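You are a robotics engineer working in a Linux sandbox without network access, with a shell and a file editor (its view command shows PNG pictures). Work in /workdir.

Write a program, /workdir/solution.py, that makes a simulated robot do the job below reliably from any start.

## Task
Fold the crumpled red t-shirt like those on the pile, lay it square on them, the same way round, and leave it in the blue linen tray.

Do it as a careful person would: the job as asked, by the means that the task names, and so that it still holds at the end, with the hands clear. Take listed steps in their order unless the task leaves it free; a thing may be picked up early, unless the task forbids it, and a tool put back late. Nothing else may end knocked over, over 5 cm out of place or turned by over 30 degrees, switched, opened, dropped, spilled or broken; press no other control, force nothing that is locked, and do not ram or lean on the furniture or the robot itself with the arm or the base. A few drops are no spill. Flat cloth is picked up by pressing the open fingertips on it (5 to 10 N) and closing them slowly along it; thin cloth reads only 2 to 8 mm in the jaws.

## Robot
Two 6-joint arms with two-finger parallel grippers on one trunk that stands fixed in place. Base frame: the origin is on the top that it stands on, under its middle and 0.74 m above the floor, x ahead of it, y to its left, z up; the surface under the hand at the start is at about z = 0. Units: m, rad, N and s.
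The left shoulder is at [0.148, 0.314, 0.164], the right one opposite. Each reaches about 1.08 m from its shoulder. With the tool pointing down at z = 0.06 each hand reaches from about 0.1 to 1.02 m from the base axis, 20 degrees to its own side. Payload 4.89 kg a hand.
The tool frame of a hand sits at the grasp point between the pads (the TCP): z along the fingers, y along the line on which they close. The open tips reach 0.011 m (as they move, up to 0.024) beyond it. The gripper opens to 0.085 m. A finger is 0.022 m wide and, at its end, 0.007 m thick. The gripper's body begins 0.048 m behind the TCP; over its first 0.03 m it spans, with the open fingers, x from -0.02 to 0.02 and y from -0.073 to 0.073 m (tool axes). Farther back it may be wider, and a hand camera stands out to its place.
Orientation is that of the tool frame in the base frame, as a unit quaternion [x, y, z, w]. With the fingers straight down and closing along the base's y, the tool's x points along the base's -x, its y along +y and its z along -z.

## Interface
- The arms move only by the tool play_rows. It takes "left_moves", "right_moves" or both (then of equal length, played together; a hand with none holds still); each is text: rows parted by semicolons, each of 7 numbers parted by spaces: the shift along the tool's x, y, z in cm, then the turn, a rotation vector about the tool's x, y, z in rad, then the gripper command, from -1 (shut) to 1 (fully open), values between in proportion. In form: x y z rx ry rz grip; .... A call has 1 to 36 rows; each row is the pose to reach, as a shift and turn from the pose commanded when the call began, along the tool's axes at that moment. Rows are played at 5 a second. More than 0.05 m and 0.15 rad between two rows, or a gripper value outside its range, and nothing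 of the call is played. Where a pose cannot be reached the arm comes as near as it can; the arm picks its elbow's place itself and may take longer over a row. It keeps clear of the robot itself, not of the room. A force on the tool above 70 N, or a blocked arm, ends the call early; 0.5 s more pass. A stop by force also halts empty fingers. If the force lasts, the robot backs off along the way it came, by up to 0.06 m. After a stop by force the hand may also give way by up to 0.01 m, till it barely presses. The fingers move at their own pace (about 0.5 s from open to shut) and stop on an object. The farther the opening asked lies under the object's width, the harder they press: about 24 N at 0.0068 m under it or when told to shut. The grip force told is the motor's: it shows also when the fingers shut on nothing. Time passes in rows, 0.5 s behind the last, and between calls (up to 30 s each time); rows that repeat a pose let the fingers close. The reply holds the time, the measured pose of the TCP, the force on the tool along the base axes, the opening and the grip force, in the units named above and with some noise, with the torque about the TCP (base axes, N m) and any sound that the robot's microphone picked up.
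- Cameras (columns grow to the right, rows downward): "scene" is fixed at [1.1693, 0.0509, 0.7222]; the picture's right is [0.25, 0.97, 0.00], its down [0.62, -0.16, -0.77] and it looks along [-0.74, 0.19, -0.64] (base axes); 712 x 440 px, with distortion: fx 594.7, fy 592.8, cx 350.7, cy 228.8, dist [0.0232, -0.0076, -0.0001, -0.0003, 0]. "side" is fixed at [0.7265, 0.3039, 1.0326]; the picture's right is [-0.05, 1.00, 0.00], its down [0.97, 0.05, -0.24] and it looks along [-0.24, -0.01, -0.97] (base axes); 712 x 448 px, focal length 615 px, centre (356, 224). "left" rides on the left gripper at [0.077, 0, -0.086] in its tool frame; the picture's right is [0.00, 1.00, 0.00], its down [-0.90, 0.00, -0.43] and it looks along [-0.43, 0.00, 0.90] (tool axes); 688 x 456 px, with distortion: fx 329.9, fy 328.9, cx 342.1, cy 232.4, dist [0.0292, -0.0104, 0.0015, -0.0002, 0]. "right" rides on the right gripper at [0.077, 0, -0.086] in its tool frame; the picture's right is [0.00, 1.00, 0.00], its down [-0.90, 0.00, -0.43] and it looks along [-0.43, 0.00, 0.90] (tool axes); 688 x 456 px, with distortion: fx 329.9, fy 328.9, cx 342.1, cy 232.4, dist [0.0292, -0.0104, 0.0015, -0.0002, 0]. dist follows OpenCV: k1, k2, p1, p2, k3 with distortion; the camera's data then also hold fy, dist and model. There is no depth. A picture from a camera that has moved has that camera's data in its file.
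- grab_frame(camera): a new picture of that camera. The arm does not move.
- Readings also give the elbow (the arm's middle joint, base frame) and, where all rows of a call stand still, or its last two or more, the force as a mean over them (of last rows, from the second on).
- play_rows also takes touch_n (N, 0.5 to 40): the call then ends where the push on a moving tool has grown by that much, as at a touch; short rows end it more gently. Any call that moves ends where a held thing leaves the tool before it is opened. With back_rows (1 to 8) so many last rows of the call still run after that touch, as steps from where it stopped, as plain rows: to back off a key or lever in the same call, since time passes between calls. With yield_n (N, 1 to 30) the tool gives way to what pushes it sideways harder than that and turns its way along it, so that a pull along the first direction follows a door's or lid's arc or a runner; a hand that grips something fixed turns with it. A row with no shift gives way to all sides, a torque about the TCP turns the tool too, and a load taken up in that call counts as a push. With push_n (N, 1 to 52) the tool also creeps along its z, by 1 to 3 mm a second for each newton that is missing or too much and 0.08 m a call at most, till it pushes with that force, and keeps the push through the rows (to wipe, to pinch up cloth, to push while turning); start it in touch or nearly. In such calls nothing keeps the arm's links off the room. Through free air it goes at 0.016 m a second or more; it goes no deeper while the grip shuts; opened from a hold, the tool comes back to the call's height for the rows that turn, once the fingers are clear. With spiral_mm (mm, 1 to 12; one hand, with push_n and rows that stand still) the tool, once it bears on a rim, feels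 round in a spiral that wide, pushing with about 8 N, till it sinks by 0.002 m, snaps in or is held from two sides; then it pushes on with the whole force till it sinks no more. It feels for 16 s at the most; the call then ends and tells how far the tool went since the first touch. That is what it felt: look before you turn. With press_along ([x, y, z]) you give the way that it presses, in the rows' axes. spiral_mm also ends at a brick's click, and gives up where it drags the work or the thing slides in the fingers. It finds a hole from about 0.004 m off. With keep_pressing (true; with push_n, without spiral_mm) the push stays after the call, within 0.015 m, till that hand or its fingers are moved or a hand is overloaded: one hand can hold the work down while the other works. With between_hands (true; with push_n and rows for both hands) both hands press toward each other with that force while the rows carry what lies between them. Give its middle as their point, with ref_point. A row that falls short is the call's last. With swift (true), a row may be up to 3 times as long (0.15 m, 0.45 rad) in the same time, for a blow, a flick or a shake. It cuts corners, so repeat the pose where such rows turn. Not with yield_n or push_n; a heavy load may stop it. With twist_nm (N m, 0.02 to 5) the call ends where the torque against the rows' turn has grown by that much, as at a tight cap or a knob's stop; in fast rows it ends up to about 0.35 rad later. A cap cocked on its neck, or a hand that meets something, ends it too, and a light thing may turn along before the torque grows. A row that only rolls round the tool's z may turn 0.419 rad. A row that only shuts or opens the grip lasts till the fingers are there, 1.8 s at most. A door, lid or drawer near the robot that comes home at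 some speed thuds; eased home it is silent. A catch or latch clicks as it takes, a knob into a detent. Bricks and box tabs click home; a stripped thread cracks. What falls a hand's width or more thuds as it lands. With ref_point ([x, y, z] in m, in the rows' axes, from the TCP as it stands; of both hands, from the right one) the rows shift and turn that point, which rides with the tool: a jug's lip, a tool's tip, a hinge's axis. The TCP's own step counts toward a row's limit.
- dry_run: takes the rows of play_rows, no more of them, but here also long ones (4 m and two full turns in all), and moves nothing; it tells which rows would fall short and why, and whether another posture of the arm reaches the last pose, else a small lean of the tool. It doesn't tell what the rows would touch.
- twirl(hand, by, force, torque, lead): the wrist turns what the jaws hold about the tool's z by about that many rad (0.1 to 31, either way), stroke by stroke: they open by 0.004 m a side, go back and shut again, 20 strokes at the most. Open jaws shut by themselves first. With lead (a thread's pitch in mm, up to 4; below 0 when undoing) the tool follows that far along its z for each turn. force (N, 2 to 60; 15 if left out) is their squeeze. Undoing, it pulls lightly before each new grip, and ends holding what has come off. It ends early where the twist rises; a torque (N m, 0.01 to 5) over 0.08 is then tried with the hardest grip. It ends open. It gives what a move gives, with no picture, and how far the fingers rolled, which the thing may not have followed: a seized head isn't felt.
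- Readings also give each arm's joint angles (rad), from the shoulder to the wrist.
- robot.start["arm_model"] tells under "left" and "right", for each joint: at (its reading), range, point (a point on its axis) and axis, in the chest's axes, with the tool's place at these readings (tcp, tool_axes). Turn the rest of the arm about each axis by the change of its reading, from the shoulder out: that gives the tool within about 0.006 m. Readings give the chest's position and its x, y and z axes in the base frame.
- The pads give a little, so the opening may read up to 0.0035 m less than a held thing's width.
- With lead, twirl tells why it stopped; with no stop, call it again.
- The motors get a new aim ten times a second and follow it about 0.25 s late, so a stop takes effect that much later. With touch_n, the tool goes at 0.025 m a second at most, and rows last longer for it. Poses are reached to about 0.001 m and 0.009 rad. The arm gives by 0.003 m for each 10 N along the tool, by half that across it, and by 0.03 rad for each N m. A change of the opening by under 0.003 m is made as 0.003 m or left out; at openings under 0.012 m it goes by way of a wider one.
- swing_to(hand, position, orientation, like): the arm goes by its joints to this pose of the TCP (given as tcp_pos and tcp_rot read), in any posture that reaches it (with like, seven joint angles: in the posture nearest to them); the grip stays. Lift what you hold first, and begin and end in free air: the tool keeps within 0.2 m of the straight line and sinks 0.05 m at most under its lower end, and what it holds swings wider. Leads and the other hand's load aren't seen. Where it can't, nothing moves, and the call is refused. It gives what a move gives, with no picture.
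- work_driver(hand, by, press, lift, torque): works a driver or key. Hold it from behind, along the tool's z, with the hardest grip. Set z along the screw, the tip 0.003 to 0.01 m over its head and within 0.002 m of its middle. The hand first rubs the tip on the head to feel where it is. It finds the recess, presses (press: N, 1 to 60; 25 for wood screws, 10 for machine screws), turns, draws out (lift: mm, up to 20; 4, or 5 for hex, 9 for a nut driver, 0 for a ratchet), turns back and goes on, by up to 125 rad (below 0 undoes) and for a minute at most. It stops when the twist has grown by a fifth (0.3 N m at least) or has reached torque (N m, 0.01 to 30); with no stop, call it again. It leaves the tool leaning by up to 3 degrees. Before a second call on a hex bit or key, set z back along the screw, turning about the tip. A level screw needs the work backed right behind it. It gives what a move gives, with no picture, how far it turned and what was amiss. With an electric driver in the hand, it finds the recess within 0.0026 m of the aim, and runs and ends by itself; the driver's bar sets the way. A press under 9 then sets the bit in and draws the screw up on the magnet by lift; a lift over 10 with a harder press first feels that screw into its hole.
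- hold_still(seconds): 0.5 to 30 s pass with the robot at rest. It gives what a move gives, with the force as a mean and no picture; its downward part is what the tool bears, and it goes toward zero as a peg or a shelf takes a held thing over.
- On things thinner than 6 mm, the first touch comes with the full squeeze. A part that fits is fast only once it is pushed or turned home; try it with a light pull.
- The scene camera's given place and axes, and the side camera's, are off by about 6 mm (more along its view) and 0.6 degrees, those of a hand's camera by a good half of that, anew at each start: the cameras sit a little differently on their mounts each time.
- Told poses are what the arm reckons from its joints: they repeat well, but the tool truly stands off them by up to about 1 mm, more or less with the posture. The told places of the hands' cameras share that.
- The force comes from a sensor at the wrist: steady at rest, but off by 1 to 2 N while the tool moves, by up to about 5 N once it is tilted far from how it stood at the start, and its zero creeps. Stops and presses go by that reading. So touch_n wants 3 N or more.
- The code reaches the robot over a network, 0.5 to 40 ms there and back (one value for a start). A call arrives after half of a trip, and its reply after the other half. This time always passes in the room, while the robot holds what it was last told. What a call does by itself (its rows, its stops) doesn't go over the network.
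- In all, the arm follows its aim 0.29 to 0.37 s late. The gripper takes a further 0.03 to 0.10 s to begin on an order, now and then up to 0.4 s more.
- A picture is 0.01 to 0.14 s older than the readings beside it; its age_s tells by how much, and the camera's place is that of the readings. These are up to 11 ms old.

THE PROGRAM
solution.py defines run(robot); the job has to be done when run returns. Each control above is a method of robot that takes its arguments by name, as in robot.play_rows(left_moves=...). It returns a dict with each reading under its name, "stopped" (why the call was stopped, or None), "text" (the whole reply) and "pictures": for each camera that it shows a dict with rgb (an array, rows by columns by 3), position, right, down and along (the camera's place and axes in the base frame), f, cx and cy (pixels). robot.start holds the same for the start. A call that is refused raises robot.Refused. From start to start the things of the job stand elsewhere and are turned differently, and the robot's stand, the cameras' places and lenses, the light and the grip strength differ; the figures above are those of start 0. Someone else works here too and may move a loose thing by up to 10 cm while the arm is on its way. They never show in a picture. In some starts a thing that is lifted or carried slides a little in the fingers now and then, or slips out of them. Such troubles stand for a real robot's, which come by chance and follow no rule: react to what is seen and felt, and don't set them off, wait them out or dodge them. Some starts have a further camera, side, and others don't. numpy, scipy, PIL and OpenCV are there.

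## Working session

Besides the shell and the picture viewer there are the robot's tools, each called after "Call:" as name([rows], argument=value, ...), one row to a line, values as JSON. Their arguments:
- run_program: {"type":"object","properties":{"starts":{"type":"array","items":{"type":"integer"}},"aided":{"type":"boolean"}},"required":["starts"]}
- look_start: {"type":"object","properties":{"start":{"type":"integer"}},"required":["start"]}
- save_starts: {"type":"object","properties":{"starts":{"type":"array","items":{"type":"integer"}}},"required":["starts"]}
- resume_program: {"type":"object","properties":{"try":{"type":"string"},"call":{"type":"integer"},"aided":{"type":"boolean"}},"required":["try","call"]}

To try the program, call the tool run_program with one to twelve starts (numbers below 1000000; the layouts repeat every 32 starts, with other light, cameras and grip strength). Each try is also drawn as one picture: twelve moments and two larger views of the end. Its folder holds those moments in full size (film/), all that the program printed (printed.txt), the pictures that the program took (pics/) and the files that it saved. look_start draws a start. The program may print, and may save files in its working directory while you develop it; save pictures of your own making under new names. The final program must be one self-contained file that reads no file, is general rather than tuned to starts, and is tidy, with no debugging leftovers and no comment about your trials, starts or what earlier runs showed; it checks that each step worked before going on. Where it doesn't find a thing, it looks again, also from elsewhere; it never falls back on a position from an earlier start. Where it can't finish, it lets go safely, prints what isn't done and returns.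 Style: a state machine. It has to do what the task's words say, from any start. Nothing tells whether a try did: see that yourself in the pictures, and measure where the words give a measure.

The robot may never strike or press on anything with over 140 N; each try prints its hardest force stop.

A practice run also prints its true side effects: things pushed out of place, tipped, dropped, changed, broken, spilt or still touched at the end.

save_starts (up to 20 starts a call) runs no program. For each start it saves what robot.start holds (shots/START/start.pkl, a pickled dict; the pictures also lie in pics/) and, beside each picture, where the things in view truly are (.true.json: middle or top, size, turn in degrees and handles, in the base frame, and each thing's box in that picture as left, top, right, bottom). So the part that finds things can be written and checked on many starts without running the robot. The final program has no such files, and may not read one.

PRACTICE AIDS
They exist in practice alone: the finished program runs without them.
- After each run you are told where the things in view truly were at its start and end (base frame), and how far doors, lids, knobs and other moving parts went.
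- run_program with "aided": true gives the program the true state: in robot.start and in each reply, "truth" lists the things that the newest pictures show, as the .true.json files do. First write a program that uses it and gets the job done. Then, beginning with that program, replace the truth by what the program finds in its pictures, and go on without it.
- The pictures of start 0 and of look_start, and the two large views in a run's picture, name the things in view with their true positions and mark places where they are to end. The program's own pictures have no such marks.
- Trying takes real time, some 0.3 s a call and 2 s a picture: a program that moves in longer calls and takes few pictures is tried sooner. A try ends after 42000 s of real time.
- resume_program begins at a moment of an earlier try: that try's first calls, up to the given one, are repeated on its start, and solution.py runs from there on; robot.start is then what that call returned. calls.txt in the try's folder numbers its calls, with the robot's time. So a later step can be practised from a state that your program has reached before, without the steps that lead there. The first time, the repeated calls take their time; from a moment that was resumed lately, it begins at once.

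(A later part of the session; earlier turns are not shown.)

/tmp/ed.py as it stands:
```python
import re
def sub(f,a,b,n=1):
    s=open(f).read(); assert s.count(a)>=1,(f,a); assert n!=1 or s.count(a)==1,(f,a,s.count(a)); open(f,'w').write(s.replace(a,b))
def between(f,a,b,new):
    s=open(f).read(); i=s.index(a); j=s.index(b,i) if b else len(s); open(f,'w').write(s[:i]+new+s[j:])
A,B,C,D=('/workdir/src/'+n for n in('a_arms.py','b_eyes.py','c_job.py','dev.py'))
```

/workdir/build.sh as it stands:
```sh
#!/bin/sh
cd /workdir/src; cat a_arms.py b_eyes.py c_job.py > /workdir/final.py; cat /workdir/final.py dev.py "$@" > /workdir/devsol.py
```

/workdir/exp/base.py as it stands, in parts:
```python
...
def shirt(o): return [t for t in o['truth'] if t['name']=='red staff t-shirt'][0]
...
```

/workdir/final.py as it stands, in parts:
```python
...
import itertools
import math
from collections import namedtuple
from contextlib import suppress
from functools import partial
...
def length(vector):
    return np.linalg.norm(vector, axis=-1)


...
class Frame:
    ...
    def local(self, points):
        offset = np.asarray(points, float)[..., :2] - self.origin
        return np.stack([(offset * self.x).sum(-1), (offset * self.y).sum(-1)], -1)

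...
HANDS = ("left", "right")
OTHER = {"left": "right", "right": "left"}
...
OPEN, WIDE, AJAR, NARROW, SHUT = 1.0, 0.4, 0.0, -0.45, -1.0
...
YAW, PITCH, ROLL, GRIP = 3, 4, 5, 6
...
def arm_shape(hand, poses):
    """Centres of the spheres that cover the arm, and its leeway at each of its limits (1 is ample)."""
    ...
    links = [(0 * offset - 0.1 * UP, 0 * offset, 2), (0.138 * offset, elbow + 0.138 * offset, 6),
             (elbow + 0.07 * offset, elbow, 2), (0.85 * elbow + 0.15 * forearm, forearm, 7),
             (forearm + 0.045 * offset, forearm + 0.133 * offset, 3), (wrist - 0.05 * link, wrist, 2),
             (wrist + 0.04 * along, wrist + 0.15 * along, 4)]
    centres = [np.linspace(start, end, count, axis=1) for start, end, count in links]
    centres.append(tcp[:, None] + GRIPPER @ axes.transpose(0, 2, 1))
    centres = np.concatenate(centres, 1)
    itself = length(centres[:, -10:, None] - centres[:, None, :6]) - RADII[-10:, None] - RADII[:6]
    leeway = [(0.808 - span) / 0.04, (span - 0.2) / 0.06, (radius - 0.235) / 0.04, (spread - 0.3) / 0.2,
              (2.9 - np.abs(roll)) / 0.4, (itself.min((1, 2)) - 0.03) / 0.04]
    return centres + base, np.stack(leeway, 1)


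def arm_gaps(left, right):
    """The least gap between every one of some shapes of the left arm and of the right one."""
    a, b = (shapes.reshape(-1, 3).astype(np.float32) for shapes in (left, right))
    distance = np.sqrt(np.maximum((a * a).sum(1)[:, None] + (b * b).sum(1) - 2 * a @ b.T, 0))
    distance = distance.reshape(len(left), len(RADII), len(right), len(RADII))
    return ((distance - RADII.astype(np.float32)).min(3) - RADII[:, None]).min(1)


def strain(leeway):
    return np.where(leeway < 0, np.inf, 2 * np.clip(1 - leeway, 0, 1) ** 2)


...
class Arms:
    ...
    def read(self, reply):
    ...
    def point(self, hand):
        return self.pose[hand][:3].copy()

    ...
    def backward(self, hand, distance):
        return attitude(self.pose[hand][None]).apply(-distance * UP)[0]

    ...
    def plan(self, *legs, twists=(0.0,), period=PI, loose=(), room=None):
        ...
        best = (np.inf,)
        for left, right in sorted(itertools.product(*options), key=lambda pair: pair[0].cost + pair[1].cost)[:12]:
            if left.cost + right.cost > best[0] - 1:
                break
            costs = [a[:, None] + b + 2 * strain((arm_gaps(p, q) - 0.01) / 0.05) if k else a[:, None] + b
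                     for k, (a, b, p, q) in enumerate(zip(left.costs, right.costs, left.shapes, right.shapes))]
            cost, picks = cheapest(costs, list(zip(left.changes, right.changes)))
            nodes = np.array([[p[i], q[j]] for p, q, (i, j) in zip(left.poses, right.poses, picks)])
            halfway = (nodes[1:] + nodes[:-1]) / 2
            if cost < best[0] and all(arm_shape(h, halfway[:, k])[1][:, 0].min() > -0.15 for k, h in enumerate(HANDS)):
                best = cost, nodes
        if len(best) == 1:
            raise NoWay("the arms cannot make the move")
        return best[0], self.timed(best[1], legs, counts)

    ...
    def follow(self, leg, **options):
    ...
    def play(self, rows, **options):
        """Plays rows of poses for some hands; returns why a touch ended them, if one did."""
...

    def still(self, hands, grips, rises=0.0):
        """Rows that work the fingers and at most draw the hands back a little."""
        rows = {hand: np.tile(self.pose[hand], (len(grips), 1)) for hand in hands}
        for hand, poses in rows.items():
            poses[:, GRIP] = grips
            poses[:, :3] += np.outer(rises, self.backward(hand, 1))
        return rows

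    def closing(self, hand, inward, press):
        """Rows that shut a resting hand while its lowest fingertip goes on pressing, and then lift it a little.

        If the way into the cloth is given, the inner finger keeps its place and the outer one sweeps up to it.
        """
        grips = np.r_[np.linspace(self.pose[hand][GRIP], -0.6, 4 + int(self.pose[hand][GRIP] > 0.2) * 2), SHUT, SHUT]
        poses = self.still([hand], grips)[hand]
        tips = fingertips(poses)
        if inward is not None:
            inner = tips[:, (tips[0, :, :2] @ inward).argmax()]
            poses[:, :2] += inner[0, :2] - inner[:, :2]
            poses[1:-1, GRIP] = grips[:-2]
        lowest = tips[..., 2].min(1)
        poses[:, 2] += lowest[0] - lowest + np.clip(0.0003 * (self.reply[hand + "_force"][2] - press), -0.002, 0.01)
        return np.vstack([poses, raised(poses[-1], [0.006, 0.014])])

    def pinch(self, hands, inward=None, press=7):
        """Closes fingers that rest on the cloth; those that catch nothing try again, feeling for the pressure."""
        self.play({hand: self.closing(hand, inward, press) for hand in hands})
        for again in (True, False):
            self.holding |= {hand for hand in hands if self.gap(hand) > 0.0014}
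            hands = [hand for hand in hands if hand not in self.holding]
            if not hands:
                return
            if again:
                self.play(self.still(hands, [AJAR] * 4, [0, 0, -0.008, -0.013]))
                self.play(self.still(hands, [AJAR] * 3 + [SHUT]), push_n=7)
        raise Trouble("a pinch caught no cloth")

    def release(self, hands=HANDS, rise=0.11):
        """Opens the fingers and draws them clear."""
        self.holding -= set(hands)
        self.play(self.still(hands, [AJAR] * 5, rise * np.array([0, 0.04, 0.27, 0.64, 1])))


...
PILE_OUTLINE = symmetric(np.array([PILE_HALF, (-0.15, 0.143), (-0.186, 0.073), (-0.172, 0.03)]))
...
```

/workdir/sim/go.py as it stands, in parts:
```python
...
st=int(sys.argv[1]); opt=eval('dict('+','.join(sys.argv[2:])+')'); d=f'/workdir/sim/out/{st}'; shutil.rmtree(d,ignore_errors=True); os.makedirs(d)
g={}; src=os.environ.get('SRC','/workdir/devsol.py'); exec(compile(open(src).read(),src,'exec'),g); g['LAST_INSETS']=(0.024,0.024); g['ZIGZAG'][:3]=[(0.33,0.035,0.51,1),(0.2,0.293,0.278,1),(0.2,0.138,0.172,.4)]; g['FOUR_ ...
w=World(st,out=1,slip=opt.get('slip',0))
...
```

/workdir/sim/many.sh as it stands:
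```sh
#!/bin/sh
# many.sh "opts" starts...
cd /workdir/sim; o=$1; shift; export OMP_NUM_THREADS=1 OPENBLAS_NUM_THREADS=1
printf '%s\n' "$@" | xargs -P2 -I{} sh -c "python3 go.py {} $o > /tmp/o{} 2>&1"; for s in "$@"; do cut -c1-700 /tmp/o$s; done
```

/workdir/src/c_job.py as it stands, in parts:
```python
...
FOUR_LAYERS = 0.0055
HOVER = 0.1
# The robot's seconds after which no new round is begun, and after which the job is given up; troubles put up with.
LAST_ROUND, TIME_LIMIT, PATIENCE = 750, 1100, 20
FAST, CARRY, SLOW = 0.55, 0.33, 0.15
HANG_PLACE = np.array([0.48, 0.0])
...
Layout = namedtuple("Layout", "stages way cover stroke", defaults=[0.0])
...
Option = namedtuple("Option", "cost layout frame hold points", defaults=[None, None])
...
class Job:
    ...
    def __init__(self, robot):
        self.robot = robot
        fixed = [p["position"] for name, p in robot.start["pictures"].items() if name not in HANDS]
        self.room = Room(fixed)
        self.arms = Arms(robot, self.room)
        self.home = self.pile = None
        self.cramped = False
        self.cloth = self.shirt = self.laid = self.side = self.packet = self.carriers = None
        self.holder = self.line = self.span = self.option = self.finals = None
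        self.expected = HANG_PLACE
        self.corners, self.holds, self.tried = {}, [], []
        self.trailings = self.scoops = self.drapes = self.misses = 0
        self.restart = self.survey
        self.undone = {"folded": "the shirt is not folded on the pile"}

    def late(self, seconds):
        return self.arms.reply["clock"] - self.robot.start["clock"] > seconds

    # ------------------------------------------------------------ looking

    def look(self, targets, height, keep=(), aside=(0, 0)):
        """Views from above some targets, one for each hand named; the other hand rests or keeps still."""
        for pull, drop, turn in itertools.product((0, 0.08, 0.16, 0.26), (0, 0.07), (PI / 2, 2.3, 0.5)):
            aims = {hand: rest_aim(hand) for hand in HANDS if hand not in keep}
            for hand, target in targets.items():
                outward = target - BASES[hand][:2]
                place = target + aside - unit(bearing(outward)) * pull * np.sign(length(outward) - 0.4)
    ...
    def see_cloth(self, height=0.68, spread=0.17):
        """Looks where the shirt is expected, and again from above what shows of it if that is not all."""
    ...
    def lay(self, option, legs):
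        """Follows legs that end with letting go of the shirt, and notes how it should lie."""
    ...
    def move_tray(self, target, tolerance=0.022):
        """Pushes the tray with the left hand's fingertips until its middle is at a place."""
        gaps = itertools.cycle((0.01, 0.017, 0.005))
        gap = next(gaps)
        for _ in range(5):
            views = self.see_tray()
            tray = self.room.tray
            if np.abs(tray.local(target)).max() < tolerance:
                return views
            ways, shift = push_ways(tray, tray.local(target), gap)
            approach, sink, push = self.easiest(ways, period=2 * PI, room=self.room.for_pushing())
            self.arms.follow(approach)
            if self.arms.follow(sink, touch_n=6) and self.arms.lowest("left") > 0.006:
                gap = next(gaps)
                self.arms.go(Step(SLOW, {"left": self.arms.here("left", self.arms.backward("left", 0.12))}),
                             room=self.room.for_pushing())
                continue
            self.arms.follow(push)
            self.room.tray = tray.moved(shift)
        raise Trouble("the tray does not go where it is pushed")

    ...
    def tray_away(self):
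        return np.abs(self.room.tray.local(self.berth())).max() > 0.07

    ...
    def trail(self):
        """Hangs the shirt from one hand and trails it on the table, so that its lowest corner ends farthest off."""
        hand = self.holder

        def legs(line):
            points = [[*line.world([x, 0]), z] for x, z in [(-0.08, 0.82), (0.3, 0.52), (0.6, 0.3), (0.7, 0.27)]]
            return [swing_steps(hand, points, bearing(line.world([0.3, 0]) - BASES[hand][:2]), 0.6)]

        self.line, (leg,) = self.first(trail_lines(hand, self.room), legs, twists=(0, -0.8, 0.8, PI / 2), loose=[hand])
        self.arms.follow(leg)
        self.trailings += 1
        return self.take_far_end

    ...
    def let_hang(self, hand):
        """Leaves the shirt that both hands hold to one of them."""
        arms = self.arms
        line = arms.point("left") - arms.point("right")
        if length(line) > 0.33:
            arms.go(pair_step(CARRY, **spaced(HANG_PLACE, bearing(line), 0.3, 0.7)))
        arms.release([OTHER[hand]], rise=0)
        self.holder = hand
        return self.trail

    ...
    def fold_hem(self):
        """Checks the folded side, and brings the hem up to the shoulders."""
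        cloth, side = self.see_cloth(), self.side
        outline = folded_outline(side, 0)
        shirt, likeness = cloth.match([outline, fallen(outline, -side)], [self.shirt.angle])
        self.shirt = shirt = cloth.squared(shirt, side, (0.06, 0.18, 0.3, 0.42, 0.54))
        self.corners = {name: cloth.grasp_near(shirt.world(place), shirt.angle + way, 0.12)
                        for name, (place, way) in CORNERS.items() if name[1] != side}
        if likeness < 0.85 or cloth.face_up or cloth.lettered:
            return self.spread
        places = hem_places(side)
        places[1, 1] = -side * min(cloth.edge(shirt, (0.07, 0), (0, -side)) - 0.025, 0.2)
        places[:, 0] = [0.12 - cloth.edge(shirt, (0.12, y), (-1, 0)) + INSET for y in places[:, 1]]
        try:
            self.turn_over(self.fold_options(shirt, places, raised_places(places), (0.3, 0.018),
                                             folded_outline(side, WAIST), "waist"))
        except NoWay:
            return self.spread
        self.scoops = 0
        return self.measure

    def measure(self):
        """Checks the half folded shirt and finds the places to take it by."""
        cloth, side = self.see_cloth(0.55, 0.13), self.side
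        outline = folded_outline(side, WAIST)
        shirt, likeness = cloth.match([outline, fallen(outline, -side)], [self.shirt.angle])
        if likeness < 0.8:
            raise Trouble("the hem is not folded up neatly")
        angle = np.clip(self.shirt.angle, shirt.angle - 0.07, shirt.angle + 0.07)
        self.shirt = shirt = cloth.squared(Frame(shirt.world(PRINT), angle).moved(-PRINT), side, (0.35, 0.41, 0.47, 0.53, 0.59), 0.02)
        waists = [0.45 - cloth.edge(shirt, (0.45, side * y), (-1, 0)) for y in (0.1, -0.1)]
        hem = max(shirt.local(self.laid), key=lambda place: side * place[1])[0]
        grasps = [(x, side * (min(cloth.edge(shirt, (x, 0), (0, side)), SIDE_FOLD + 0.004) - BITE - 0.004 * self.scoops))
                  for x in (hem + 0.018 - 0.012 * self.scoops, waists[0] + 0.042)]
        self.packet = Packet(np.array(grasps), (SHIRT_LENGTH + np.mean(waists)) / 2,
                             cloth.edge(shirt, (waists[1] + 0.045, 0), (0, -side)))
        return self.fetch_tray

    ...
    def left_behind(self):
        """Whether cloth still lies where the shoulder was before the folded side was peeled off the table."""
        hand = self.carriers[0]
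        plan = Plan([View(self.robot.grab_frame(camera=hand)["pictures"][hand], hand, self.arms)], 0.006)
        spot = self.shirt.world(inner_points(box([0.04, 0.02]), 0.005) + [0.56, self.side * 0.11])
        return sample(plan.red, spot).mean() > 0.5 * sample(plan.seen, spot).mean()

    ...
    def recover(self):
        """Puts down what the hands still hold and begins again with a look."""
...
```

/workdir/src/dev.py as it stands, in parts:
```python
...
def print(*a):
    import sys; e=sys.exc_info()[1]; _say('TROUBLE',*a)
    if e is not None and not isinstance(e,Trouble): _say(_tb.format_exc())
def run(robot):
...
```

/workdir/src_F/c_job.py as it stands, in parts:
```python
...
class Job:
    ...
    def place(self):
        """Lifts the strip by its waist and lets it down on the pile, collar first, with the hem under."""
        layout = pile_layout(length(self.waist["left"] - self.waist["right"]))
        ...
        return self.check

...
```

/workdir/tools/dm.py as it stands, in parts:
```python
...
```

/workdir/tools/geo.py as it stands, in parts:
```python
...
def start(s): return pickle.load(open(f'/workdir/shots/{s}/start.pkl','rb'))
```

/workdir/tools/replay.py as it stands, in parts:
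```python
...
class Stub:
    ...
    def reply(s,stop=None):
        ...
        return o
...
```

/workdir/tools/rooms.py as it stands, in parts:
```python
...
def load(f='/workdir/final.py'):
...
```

```bash
cd /workdir && cat > /tmp/e2.py <<'EOF'
exec(open('/tmp/ed.py').read())
sub(A,'''            halfway = (nodes[1:] + nodes[:-1]) / 2
            if cost < best[0] and all(arm_shape(h, halfway[:, k])[1][:, 0].min() > -0.15 for k, h in enumerate(HANDS)):
                best = cost, nodes
''','''            if cost < best[0] and passable((nodes[1:] + nodes[:-1]) / 2):
                best = cost, nodes
''')
sub(A,'''def strain(leeway):''','''def passable(rows, gap=0.005):
    """Whether the arms reach, and keep a gap between them, at each of some pairs of poses."""
    shapes, leeways = zip(*(arm_shape(hand, rows[:, k]) for k, hand in enumerate(HANDS)))
    return np.diag(arm_gaps(*shapes)).min() > gap and min(leeway[:, 0].min() for leeway in leeways) > -0.15


def strain(leeway):''')
sub(C,'''        """Pushes the tray with the left hand's fingertips until its middle is at a place."""
''','''        """Pushes the tray with the left hand's fingertips to a place; past the arm's foot, by way of its home."""
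        ends = self.home.local([self.room.tray.origin, target])
        if ends[:, 0].min() < -0.2 and length(ends).min() > 0.03 and length(ends[0] - ends[1]) > 0.2:
            self.move_tray(self.home.origin, 0.03)
''')
EOF
python3 /tmp/e2.py; ./build.sh; grep -n "def apart" -A8 exp/base.py; grep -n "def arm" -A32 exp/base.py; python3 -c "
import pickle
d=pickle.load(open('shots/4/start.pkl','rb')); print([ (j.get('range')) for j in d['arm_model']['left']['joints']] if 'joints' in d['arm_model']['left'] else d['arm_model']['left'])"
```

```text
29:def apart(A,B): return float((np.linalg.norm(A[:,None,:3]-B[None,:,:3],axis=2)-A[:,None,3]-B[None,:,3]).min())
30-def reachable(h,p,yaw=0.0,lean_dir=None,margin=0.03,lean0=0.0):
31-    d=np.array(p)-BASE[h]
32-    if lean_dir is None: lean_dir=math.atan2(d[1],d[0])
33-    best=None
34-    for lean in np.arange(lean0,2.0,0.04):
35-        R=down(yaw,lean,lean_dir); s=slack(h,p,R)
36-        if s>margin: return R
37-        if best is None or s>best[0]: best=(s,R)
10:def arm(h,p,R):
11-    """spheres of the arm, stretch left, joint angles"""
12-    M=R.as_matrix(); z=M[:,2]; p=np.array(p,float); B=BASE[h]; W=p-0.242*z-B; r=max(math.hypot(W[0],W[1]),0.134)
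13-    sg=1 if h=='right' else -1
14-    a=math.atan2(W[1],W[0])-sg*math.asin(0.1333/r)
15-    n=np.array([-math.sin(a),math.cos(a),0]); f=np.array([math.cos(a),math.sin(a),0]); up=np.array([0,0,1.])
16-    a5=np.cross(z,n); s5=np.linalg.norm(a5); a5/=s5+1e-9
17-    J=W-0.0997*a5-sg*0.1333*n; d=np.linalg.norm(J); dd=min(max(d,0.05),0.817)
18-    q3=math.acos(np.clip((dd*dd-0.425**2-0.3922**2)/(2*0.425*0.3922),-1,1))
19-    q2=math.atan2(J@f,J[2])-math.atan2(0.3922*math.sin(q3),0.425+0.3922*math.cos(q3))
20-    E=0.425*(math.sin(q2)*f+math.cos(q2)*up); o=sg*n
21-    q6=math.atan2(M[:,1]@a5,-M[:,0]@a5)*(1 if h=='right' else -1)
22-    segs=[(-0.1*up,0.02*up,0.075),(0*up,0.15*o,0.07),(0.138*o,E+0.138*o,0.06),(E+0.14*o,E-0.01*o,0.065),(E,J,0.048),(J-0.02*o,J+0.13*o,0.048),
23-          (J+0.133*o-0.02*a5,W,0.045),(W-0.02*z,W+0.15*z,0.046)]
24-    S=[np.c_[np.linspace(A,C,max(2,int(np.linalg.norm(C-A)/0.035)+1))+B,np.full(max(2,int(np.linalg.norm(C-A)/0.035)+1),rad)] for A,C,rad in segs]
25-    G=np.array([[0,0,-0.07,0.035],[0,0.045,-0.05,0.028],[0,-0.045,-0.05,0.028],[0,0.025,0,0.018],[0,-0.025,0,0.018],[0.077,0,-0.09,0.03]])
26-    S.append(np.c_[G[:,:3]@M.T+p,G[:,3]])
27-    return np.vstack(S),0.817-d,dict(q1=sg*a,q2=q2,q3=q3,s5=s5,q6=q6,r=r)
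28-def slack(h,p,R): return arm(h,p,R)[1]
29-def apart(A,B): return float((np.linalg.norm(A[:,None,:3]-B[None,:,:3],axis=2)-A[:,None,3]-B[None,:,3]).min())
30-def reachable(h,p,yaw=0.0,lean_dir=None,margin=0.03,lean0=0.0):
31-    d=np.array(p)-BASE[h]
32-    if lean_dir is None: lean_dir=math.atan2(d[1],d[0])
33-    best=None
34-    for lean in np.arange(lean0,2.0,0.04):
35-        R=down(yaw,lean,lean_dir); s=slack(h,p,R)
36-        if s>margin: return R
37-        if best is None or s>best[0]: best=(s,R)
38-    return best[1]
39-def tip(g): return float(np.interp(g,[-1,-0.5,0,0.5,1],[0.024,0.0235,0.021,0.017,0.011]))
40-class Clash(Exception): pass
41-class Bot:
42-    def __init__(s,robot):
{'at': [-0.14434, 0.03246, 0.0, 1.68354, 1.71653, 1.5694, -0.14504], 'range': [[-2.96706, 2.96706], [-1.65806, 1.95477], [0.0, 0.0], [0.03491, 2.86234], [-1.15192, 4.76475], [-2.96706, 2.96706], [-3.05433, 3.05433]], 'point': [[0.06, 0.42, 0.0], [0.0798, 0.2834, 0.0], [0.0798, 0.2834, 0.0], [0.0747, 0.4151, 0.4248], [0.4585, 0.4708, 0.3681], [0.4768, 0.3452, 0.3681], [0.5758, 0.3594, 0.2681]], 'axis': [[0.0, 0.0, -1.0], [-0.1438, 0.9896, 0.0], [0.0, 0.0, 0.0], [-0.1438, 0.9896, 0.0], [0.1438, -0.9896, 0.0], [0.9896, 0.1438, 0.0004], [-0.0006, 0.0012, 1.0]], 'slides': [False, False, False, False, False, False, False], 'tcp': [0.5759, 0.3592, 0.126], 'tool_axes': [[-1.0, 0.0006, -0.0006], [0.0006, 1.0, -0.0012], [0.0006, -0.0012, -1.0]]}
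```

```bash
cd /workdir && cp -r src src_v6 && cat > /tmp/e2.py <<'EOF'
exec(open('/tmp/ed.py').read())
sub(A,"import math\n","import math\nimport time\n")
sub(A,"(span - 0.2) / 0.06","(span - 0.17) / 0.08")
between(A,"    def still(self","    def closing(",'''    def still(self, hand, grips, rises=0.0):
        """Rows that work a hand's fingers and at most draw it back a little."""
        poses = np.tile(self.pose[hand], (len(grips), 1))
        poses[:, GRIP] = grips
        poses[:, :3] += np.outer(rises, self.backward(hand, 1))
        return poses

''')
sub(A,"poses = self.still([hand], grips)[hand]","poses = self.still(hand, grips)")
sub(A,'''                self.play(self.still(hands, [AJAR] * 4, [0, 0, -0.008, -0.013]))
                self.play(self.still(hands, [AJAR] * 3 + [SHUT]), push_n=7)
''','''                self.play({hand: self.still(hand, [AJAR] * 4, [0, 0, -0.008, -0.013]) for hand in hands})
                self.play({hand: self.still(hand, [AJAR] * 3 + [SHUT]) for hand in hands}, push_n=7)
''')
s=open(A).read(); i=s.index("    def release(self"); open(A,'w').write(s[:i]+'''    def release(self, hands=HANDS):
        """Opens the fingers, and draws those that are low clear."""
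        self.holding -= set(hands)
        rises = np.array([0, 0.004, 0.03, 0.07, 0.11])
        self.play({hand: self.still(hand, [AJAR] * 5, rises * (self.point(hand)[2] < 0.2)) for hand in hands})
''')
s=open(C).read().replace(", rise=0)",")"); open(C,'w').write(s)
between(C,"# The robot's seconds after which","FAST, CARRY",'''# The real seconds that the job may take, and the robot's seconds for folding the shirt once and for the last steps.
TIME_ALLOWED, ROUND, ENDING = 41000, 340, 110
# How often the shirt is folded at most, and how many troubles are put up with.
ROUNDS, PATIENCE = 6, 20
''')
between(C,"    def late(self","    # ------------------------------------------------------------ looking",'''    def late(self, seconds):
        """Whether so many more of the robot's seconds, at the pace so far, would overrun the time allowed."""
        clock = self.arms.reply["clock"] - self.robot.start["clock"]
        return (time.monotonic() - self.began) * (1 + seconds / max(clock, 60)) > TIME_ALLOWED

''')
sub(C,"        self.robot = robot\n        fixed","        self.robot, self.began = robot, time.monotonic()\n        fixed")
sub(C,"self.laid = self.side = self.packet","self.laid = self.side = self.hem = self.packet")
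sub(C,'''        hand = self.holder

        def legs(line):''','''        hand = self.holder
        self.trailings += 1

        def legs(line):''')
sub(C,'''        self.arms.follow(leg)
        self.trailings += 1
''','''        self.arms.follow(leg)
''')
sub(C,'''        self.scoops = 0
        return self.measure''','''        self.hem, self.scoops = max(shirt.local(self.laid), key=lambda place: side * place[1])[0], 0
        return self.measure''')
sub(C,'''        hem = max(shirt.local(self.laid), key=lambda place: side * place[1])[0]
''','')
sub(C,"(hem + 0.018 - 0.012","(self.hem + 0.018 - 0.012")
EOF
grep -n "self.hem\|hem = max" src/c_job.py
```

```text
801:        hem = max(shirt.local(self.laid), key=lambda place: side * place[1])[0]
```

```bash
cd /workdir && python3 - <<'EOF'
s=open('/tmp/e2.py').read()
s=s.replace("self.hem, self.scoops = max(shirt.local(self.laid), key=lambda place: side * place[1])[0], 0","self.hem, self.scoops = max(self.laid, key=lambda place: side * shirt.local(place)[1]), 0")
s=s.replace('"(self.hem + 0.018 - 0.012"','"(shirt.local(self.hem)[0] + 0.018 - 0.012"')
s+='''
sub(C,"""        cloth, side = self.see_cloth(0.55, 0.13), self.side
""","""        self.restart = self.make_room
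        cloth, side = self.see_cloth(0.55, 0.13), self.side
""")
sub(C,"""        arms.follow(approach)
        arms.pinch(HANDS, -self.side * self.shirt.y, 4)
        arms.follow(peel)
        if self.scoops < 2 and (min(map(arms.gap, HANDS)) < FOUR_LAYERS or self.left_behind()):
            self.scoops += 1
""","""        self.scoops += 1
        if self.scoops < 3:
            self.restart = self.measure
        arms.follow(approach)
        arms.pinch(HANDS, -self.side * self.shirt.y, 4)
        arms.follow(peel)
        if self.scoops < 3 and (min(map(arms.gap, HANDS)) < FOUR_LAYERS or self.left_behind()):
""")
sub(C,"""        self.lay(Option(0, Layout([], 0, PILE_OUTLINE), self.pile, "crease"), legs)
""","""        self.restart = self.make_room
        self.lay(Option(0, Layout([], 0, PILE_OUTLINE), self.pile, "crease"), legs)
""")
sub(C,"""        if flaws[worst] < 0.9 + 0.1 * self.drapes:
            del self.undone["folded"]
        elif self.late(LAST_ROUND):""","""        if flaws[worst] < 0.9 + 0.1 * self.drapes:
            del self.undone["folded"]
        elif self.drapes == ROUNDS or self.late(ROUND):""")
between(C,"    def recover(self","def run(robot)",\'\'\'    def recover(self):
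        """Goes on with the shirt if one hand still holds it aloft; otherwise lets go and begins again with a look."""
        arms = self.arms
        self.laid = None
        aloft = [hand for hand in arms.holding if arms.point(hand)[2] > 0.15]
        if not aloft or self.misses > PATIENCE:
            arms.release()
            return self.restart
        if len(aloft) > 1 or self.trailings > 3 or self.tray_away():
            return self.put_down
        self.holder = aloft[0]
        arms.release([OTHER[self.holder]])
        return self.trail

    def step(self, state):
        """Runs a state and returns the next one, or nothing once the job has ended."""
        beginnings = self.survey, self.make_room, self.assess, self.spread, self.take_back
        if state in beginnings and (self.late(ENDING) or self.misses >= PATIENCE):
            return self.finish
        try:
            return state()
        except Exception as trouble:
            print(f"{state.__name__}: {trouble}")
            self.misses += 1
            return self.recover if self.misses < PATIENCE + 5 else None


\'\'\')
sub(B,"""{"sticking out": outside[top].max() / 0.018, "off the middle": across / 0.02, "too far along": along / 0.03}""","""{"sticking out": outside[top].max() / 0.019, "off the middle": across / 0.026, "too far along": along / 0.028}""")
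'''
open('/tmp/e2.py','w').write(s)
EOF
python3 /tmp/e2.py; ./build.sh; grep -n "LAST_ROUND\|TIME_LIMIT" src/*.py sim/*.py; (timeout 570 sim/many.sh "states=32 max_miss=2 every=6 stop='take_back'" 4 23 28 29)
```

```text
Traceback (most recent call last):
  File "/workdir/sim/go.py", line 2, in <module>
    st=int(sys.argv[1]); opt=eval('dict('+','.join(sys.argv[2:])+')'); d=f'/workdir/sim/out/{st}'; shutil.rmtree(d,ignore_errors=True); os.makedirs(d)
                             ~~~~^^^^^^^^^^^^^^^^^^^^^^^^^^^^^^^^^^^^
  File "<string>", line 1, in <module>
NameError: name 'take_back' is not defined
Traceback (most recent call last):
  File "/workdir/sim/go.py", line 2, in <module>
    st=int(sys.argv[1]); opt=eval('dict('+','.join(sys.argv[2:])+')'); d=f'/workdir/sim/out/{st}'; shutil.rmtree(d,ignore_errors=True); os.makedirs(d)
                             ~~~~^^^^^^^^^^^^^^^^^^^^^^^^^^^^^^^^^^^^
  File "<string>", line 1, in <module>
NameError: name 'take_back' is not defined
Traceback (most recent call last):
  File "/workdir/sim/go.py", line 2, in <module>
    st=int(sys.argv[1]); opt=eval('dict('+','.join(sys.argv[2:])+')'); d=f'/workdir/sim/out/{st}'; shutil.rmtree(d,ignore_errors=True); os.makedirs(d)
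                             ~~~~^^^^^^^^^^^^^^^^^^^^^^^^^^^^^^^^^^^^
  File "<string>", line 1, in <module>
NameError: name 'take_back' is not defined
Traceback (most recent call last):
  File "/workdir/sim/go.py", line 2, in <module>
    st=int(sys.argv[1]); opt=eval('dict('+','.join(sys.argv[2:])+')'); d=f'/workdir/sim/out/{st}'; shutil.rmtree(d,ignore_errors=True); os.makedirs(d)
                             ~~~~^^^^^^^^^^^^^^^^^^^^^^^^^^^^^^^^^^^^
  File "<string>", line 1, in <module>
NameError: name 'take_back' is not defined
```

```bash
cd /workdir && sed -i "s/g\['FOUR_LAYERS'\]=0;/g['FOUR_LAYERS']=0; g['ROUNDS']=opt.get('rounds',1);/" sim/go.py && (timeout 570 sim/many.sh "states=30 max_miss=2 every=6" 4 23 28 29)
```

```text
4 125s t=212 (np.False_, 'tray 0.360 edges(near far right left) [-45.2  52.2  43.7 -23.2] fill 0.08 neck [ 0.295 -0.11   0.62 ] up True top 0.671') []
   survey make_room assess pull_out trail take_far_end trail take_far_end lay_open assess spread draw_flat fold_hem spread draw_flat fold_hem spread draw_flat fold_hem spread draw_flat fold_hem spread pull_out trail take_far_end trail take_far_end trail take_far_end
23 121s t=213 (np.False_, 'tray 0.357 edges(near far right left) [-53.3  42.7  29.   -2.4] fill 0.27 neck [ 0.365 -0.375  0.027] up True top 0.283') []
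   survey make_room assess pull_out trail take_far_end lay_open assess spread draw_flat fold_hem measure fetch_tray [fetch_tray: the arms cannot take the shirt to the pile] recover make_room assess pull_out trail take_far_end trail take_far_end trail take_far_end lay_open assess spread draw_flat trail take_far_end trail
28 203s t=189 (np.False_, 'tray 0.350 edges(near far right left) [-47.5  28.9 -15.2   4.3] fill 0.60 neck [0.366 0.169 0.058] up False top 0.307') []
   survey make_room assess pull_out trail take_far_end trail take_far_end trail take_far_end lay_open assess spread draw_flat fold_hem spread pull_out trail take_far_end trail take_far_end trail take_far_end lay_open [lay_open: the arms cannot make the move] recover put_down make_room assess pull_out trail
29 131s t=201 (np.False_, 'tray 0.359 edges(near far right left) [-39.8  67.8  38.5 -10.8] fill 0.03 neck [ 0.502 -0.206  0.491] up False top 0.643') []
   survey make_room assess pull_out trail take_far_end trail take_far_end [take_far_end: the arms cannot make the move] recover trail take_far_end lay_open assess spread draw_flat fold_hem spread pull_out trail take_far_end trail take_far_end trail take_far_end lay_open assess spread pull_out trail take_far_end
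```

```bash
cd /workdir && python3 tools/dm.py 6 350 $(ls sim/out/4/d*.jpg sim/out/23/d*.jpg sim/out/28/d*.jpg sim/out/29/d*.jpg | grep -v "take_far\|pile\|table"); for s in 4 23 28 29; do grep -h "PIN\|STATE\|match\|touch_n" sim/out/$s/log.txt | cut -c17-150 | grep -A3 "STATE spread\|STATE fold_hem" | grep -v "^--" | head -24; done
```

```text
43 STATE spread
44     PIN left [[68, -234], [45, -234], [0, -186], [20, -183], [21, -162], [42, -217], [42, -198], [63, -207]]
44     PIN right [[634, -119], [595, -104], [619, -111], [616, -93]]
46 STATE draw_flat
49 STATE fold_hem
55   match (0.399,0.273,-115.8) iou 0.836
55 STATE spread
56     PIN left [[23, 233], [20, 184], [20, 206], [38, 198]]
56     PIN right [[578, 250], [557, 194], [559, 219], [576, 206]]
58 STATE draw_flat
61 STATE fold_hem
64   match (0.666,0.272,-143.6) iou 0.811
64 STATE spread
65     PIN left [[68, -234], [45, -234], [0, -210], [0, -186], [0, -163], [20, -207], [20, -183], [21, -162], [42, -217], [42, -198], 
65     PIN right [[619, -164], [579, -139], [596, -171], [598, -152], [596, -130]]
67 STATE draw_flat
70 STATE fold_hem
76   match (0.318,0.271,-103.9) iou 0.815
76 STATE spread
77     PIN left [[23, 233], [45, 234], [0, 163], [0, 210], [21, 161], [20, 184], [20, 206], [41, 150], [39, 174], [41, 217]]
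77     PIN right [[579, 182], [576, 206], [599, 174]]
79 STATE draw_flat
82 STATE fold_hem
85   match (0.695,0.258,-145.2) iou 0.771
36 STATE spread
37     PIN left [[68, -234], [45, -234], [23, -233], [20, -207], [20, -183], [42, -217], [42, -198], [59, -184]]
37     PIN right [[559, -173], [575, -184], [577, -161], [579, -139], [598, -152], [596, -130]]
39 STATE draw_flat
42 STATE fold_hem
45   match (0.411,0.247,-121.3) iou 0.875
46     PIN left [[0, -163], [0, -140], [0, -116], [0, -93], [0, -70], [18, -116], [20, -93], [20, -73], [43, -124], [42, -101], [38, -
46     PIN right [[0, 210], [20, 206], [38, 198], [41, 217]]
99 STATE spread
100     PIN left [[650, -75], [599, -82], [616, -93], [616, -65]]
100     PIN right [[503, 375], [516, 354], [540, 312], [553, 292], [478, 332], [497, 321], [497, 345]]
102 STATE draw_flat
50 STATE spread
51     PIN left [[484, 361], [497, 321], [497, 345]]
51     PIN right [[45, 234], [68, 234], [90, 235], [68, -234], [0, -233], [0, -210], [0, -163], [0, -47], [0, 163], [0, 186], [20, -20
53 STATE draw_flat
56 STATE fold_hem
59   match (0.145,0.060,-45.8) iou 0.791
59 STATE spread
59 STATE pull_out
60     PIN left [[0, 233], [23, 233], [45, 234], [68, 234], [135, -235], [113, -235], [90, -235], [68, -234], [45, -234], [23, -233], 
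62 STATE trail
47 STATE spread
48     PIN left [[464, 347], [484, 361], [528, 333], [478, 332], [497, 321], [497, 345]]
48     PIN right [[406, -240], [400, -221], [418, -253], [417, -230], [439, -243]]
50 STATE draw_flat
53 STATE fold_hem
56   match (0.620,0.339,-133.6) iou 0.704
56 STATE spread
56 STATE pull_out
57     PIN left [[406, 306], [426, 320], [420, 276], [418, 298], [438, 288], [438, 312]]
59 STATE trail
89 STATE spread
89 STATE pull_out
90     PIN left [[516, -354], [484, -361], [477, -338], [498, -346]]
92 STATE trail
```

View /workdir/view/o.jpg

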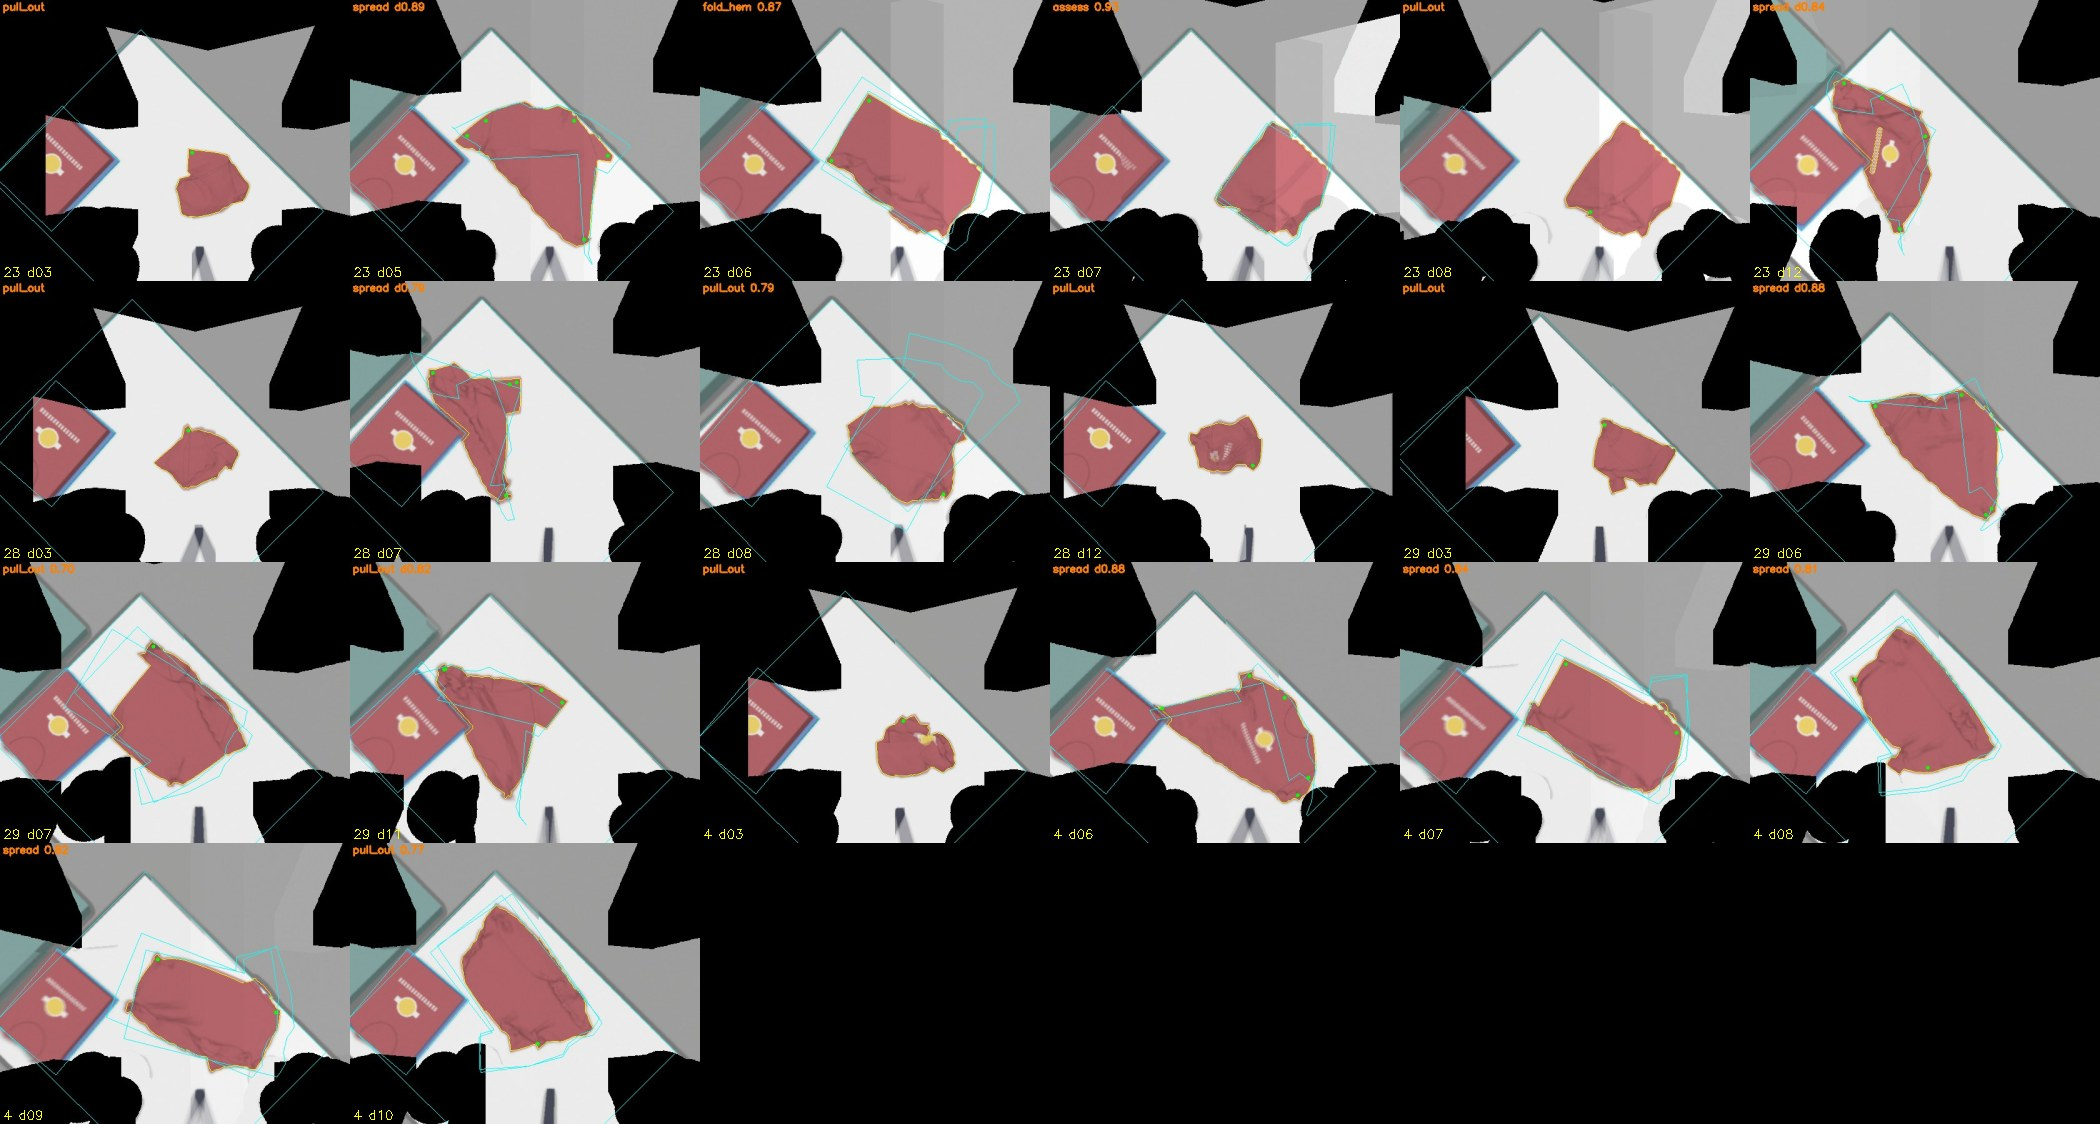

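```bash
cd /workdir && (timeout 575 sim/many.sh "states=30 max_miss=2 every=6" 1 2 22 5 6 10)
```

```text
1 116s t=186 (np.False_, 'tray 0.000 edges(near far right left) [  7.2   0.7  79.2 -66.1] fill 0.00 neck [-0.001 -0.784  0.021] up True top 0.288') []
   survey pull_out trail take_far_end trail take_far_end lay_open assess spread draw_flat assess spread draw_flat assess spread pull_out trail take_far_end lay_open assess spread draw_flat [draw_flat: the arms cannot make the move] recover put_down make_room assess pull_out trail take_far_end trail
2 119s t=211 (np.False_, 'tray 0.000 edges(near far right left) [  2.6  -4.4  83.5 -64.2] fill 0.00 neck [-0.065 -0.568  0.008] up False top 0.317') []
   survey pull_out trail take_far_end trail take_far_end trail take_far_end lay_open assess spread draw_flat assess spread draw_flat assess spread draw_flat assess spread draw_flat assess spread draw_flat assess spread pull_out trail take_far_end trail
22 140s t=212 (np.False_, 'tray 0.000 edges(near far right left) [  1.    5.4  42.3 -36.6] fill 0.41 neck [ 0.132 -0.283  0.123] up True top 0.286') []
   survey pull_out trail take_far_end trail take_far_end lay_open assess spread draw_flat assess spread draw_flat assess spread pull_out trail take_far_end trail take_far_end trail take_far_end lay_open assess spread draw_flat assess spread draw_flat trail
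5 197s t=235 (np.False_, 'tray 0.000 edges(near far right left) [ -3.9 -22.3  65.  -23.5] fill 0.31 neck [-0.089 -0.164  0.608] up True top 0.674') []
   survey pull_out trail take_far_end trail take_far_end trail take_far_end lay_open assess spread draw_flat assess spread pull_out trail take_far_end trail take_far_end trail take_far_end lay_open assess pull_out trail take_far_end trail take_far_end trail take_far_end
6 148s t=224 (np.False_, 'tray 0.000 edges(near far right left) [ 18.9  -3.8  66.  -32.3] fill 0.27 neck [ 0.102 -0.553  0.024] up False top 0.048') []
   survey pull_out trail take_far_end trail take_far_end trail take_far_end lay_open assess spread draw_flat assess spread draw_flat trail take_far_end trail take_far_end trail take_far_end lay_open assess pull_out trail take_far_end lay_open assess spread draw_flat
10 134s t=226 (np.False_, 'tray 0.000 edges(near far right left) [ 20.  -19.3  76.2 -47. ] fill 0.08 neck [-0.191 -0.58   0.002] up True top 0.055') []
   survey pull_out trail take_far_end trail take_far_end trail take_far_end lay_open assess spread draw_flat trail take_far_end trail take_far_end trail take_far_end lay_open assess pull_out trail take_far_end trail take_far_end trail take_far_end lay_open assess spread
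```

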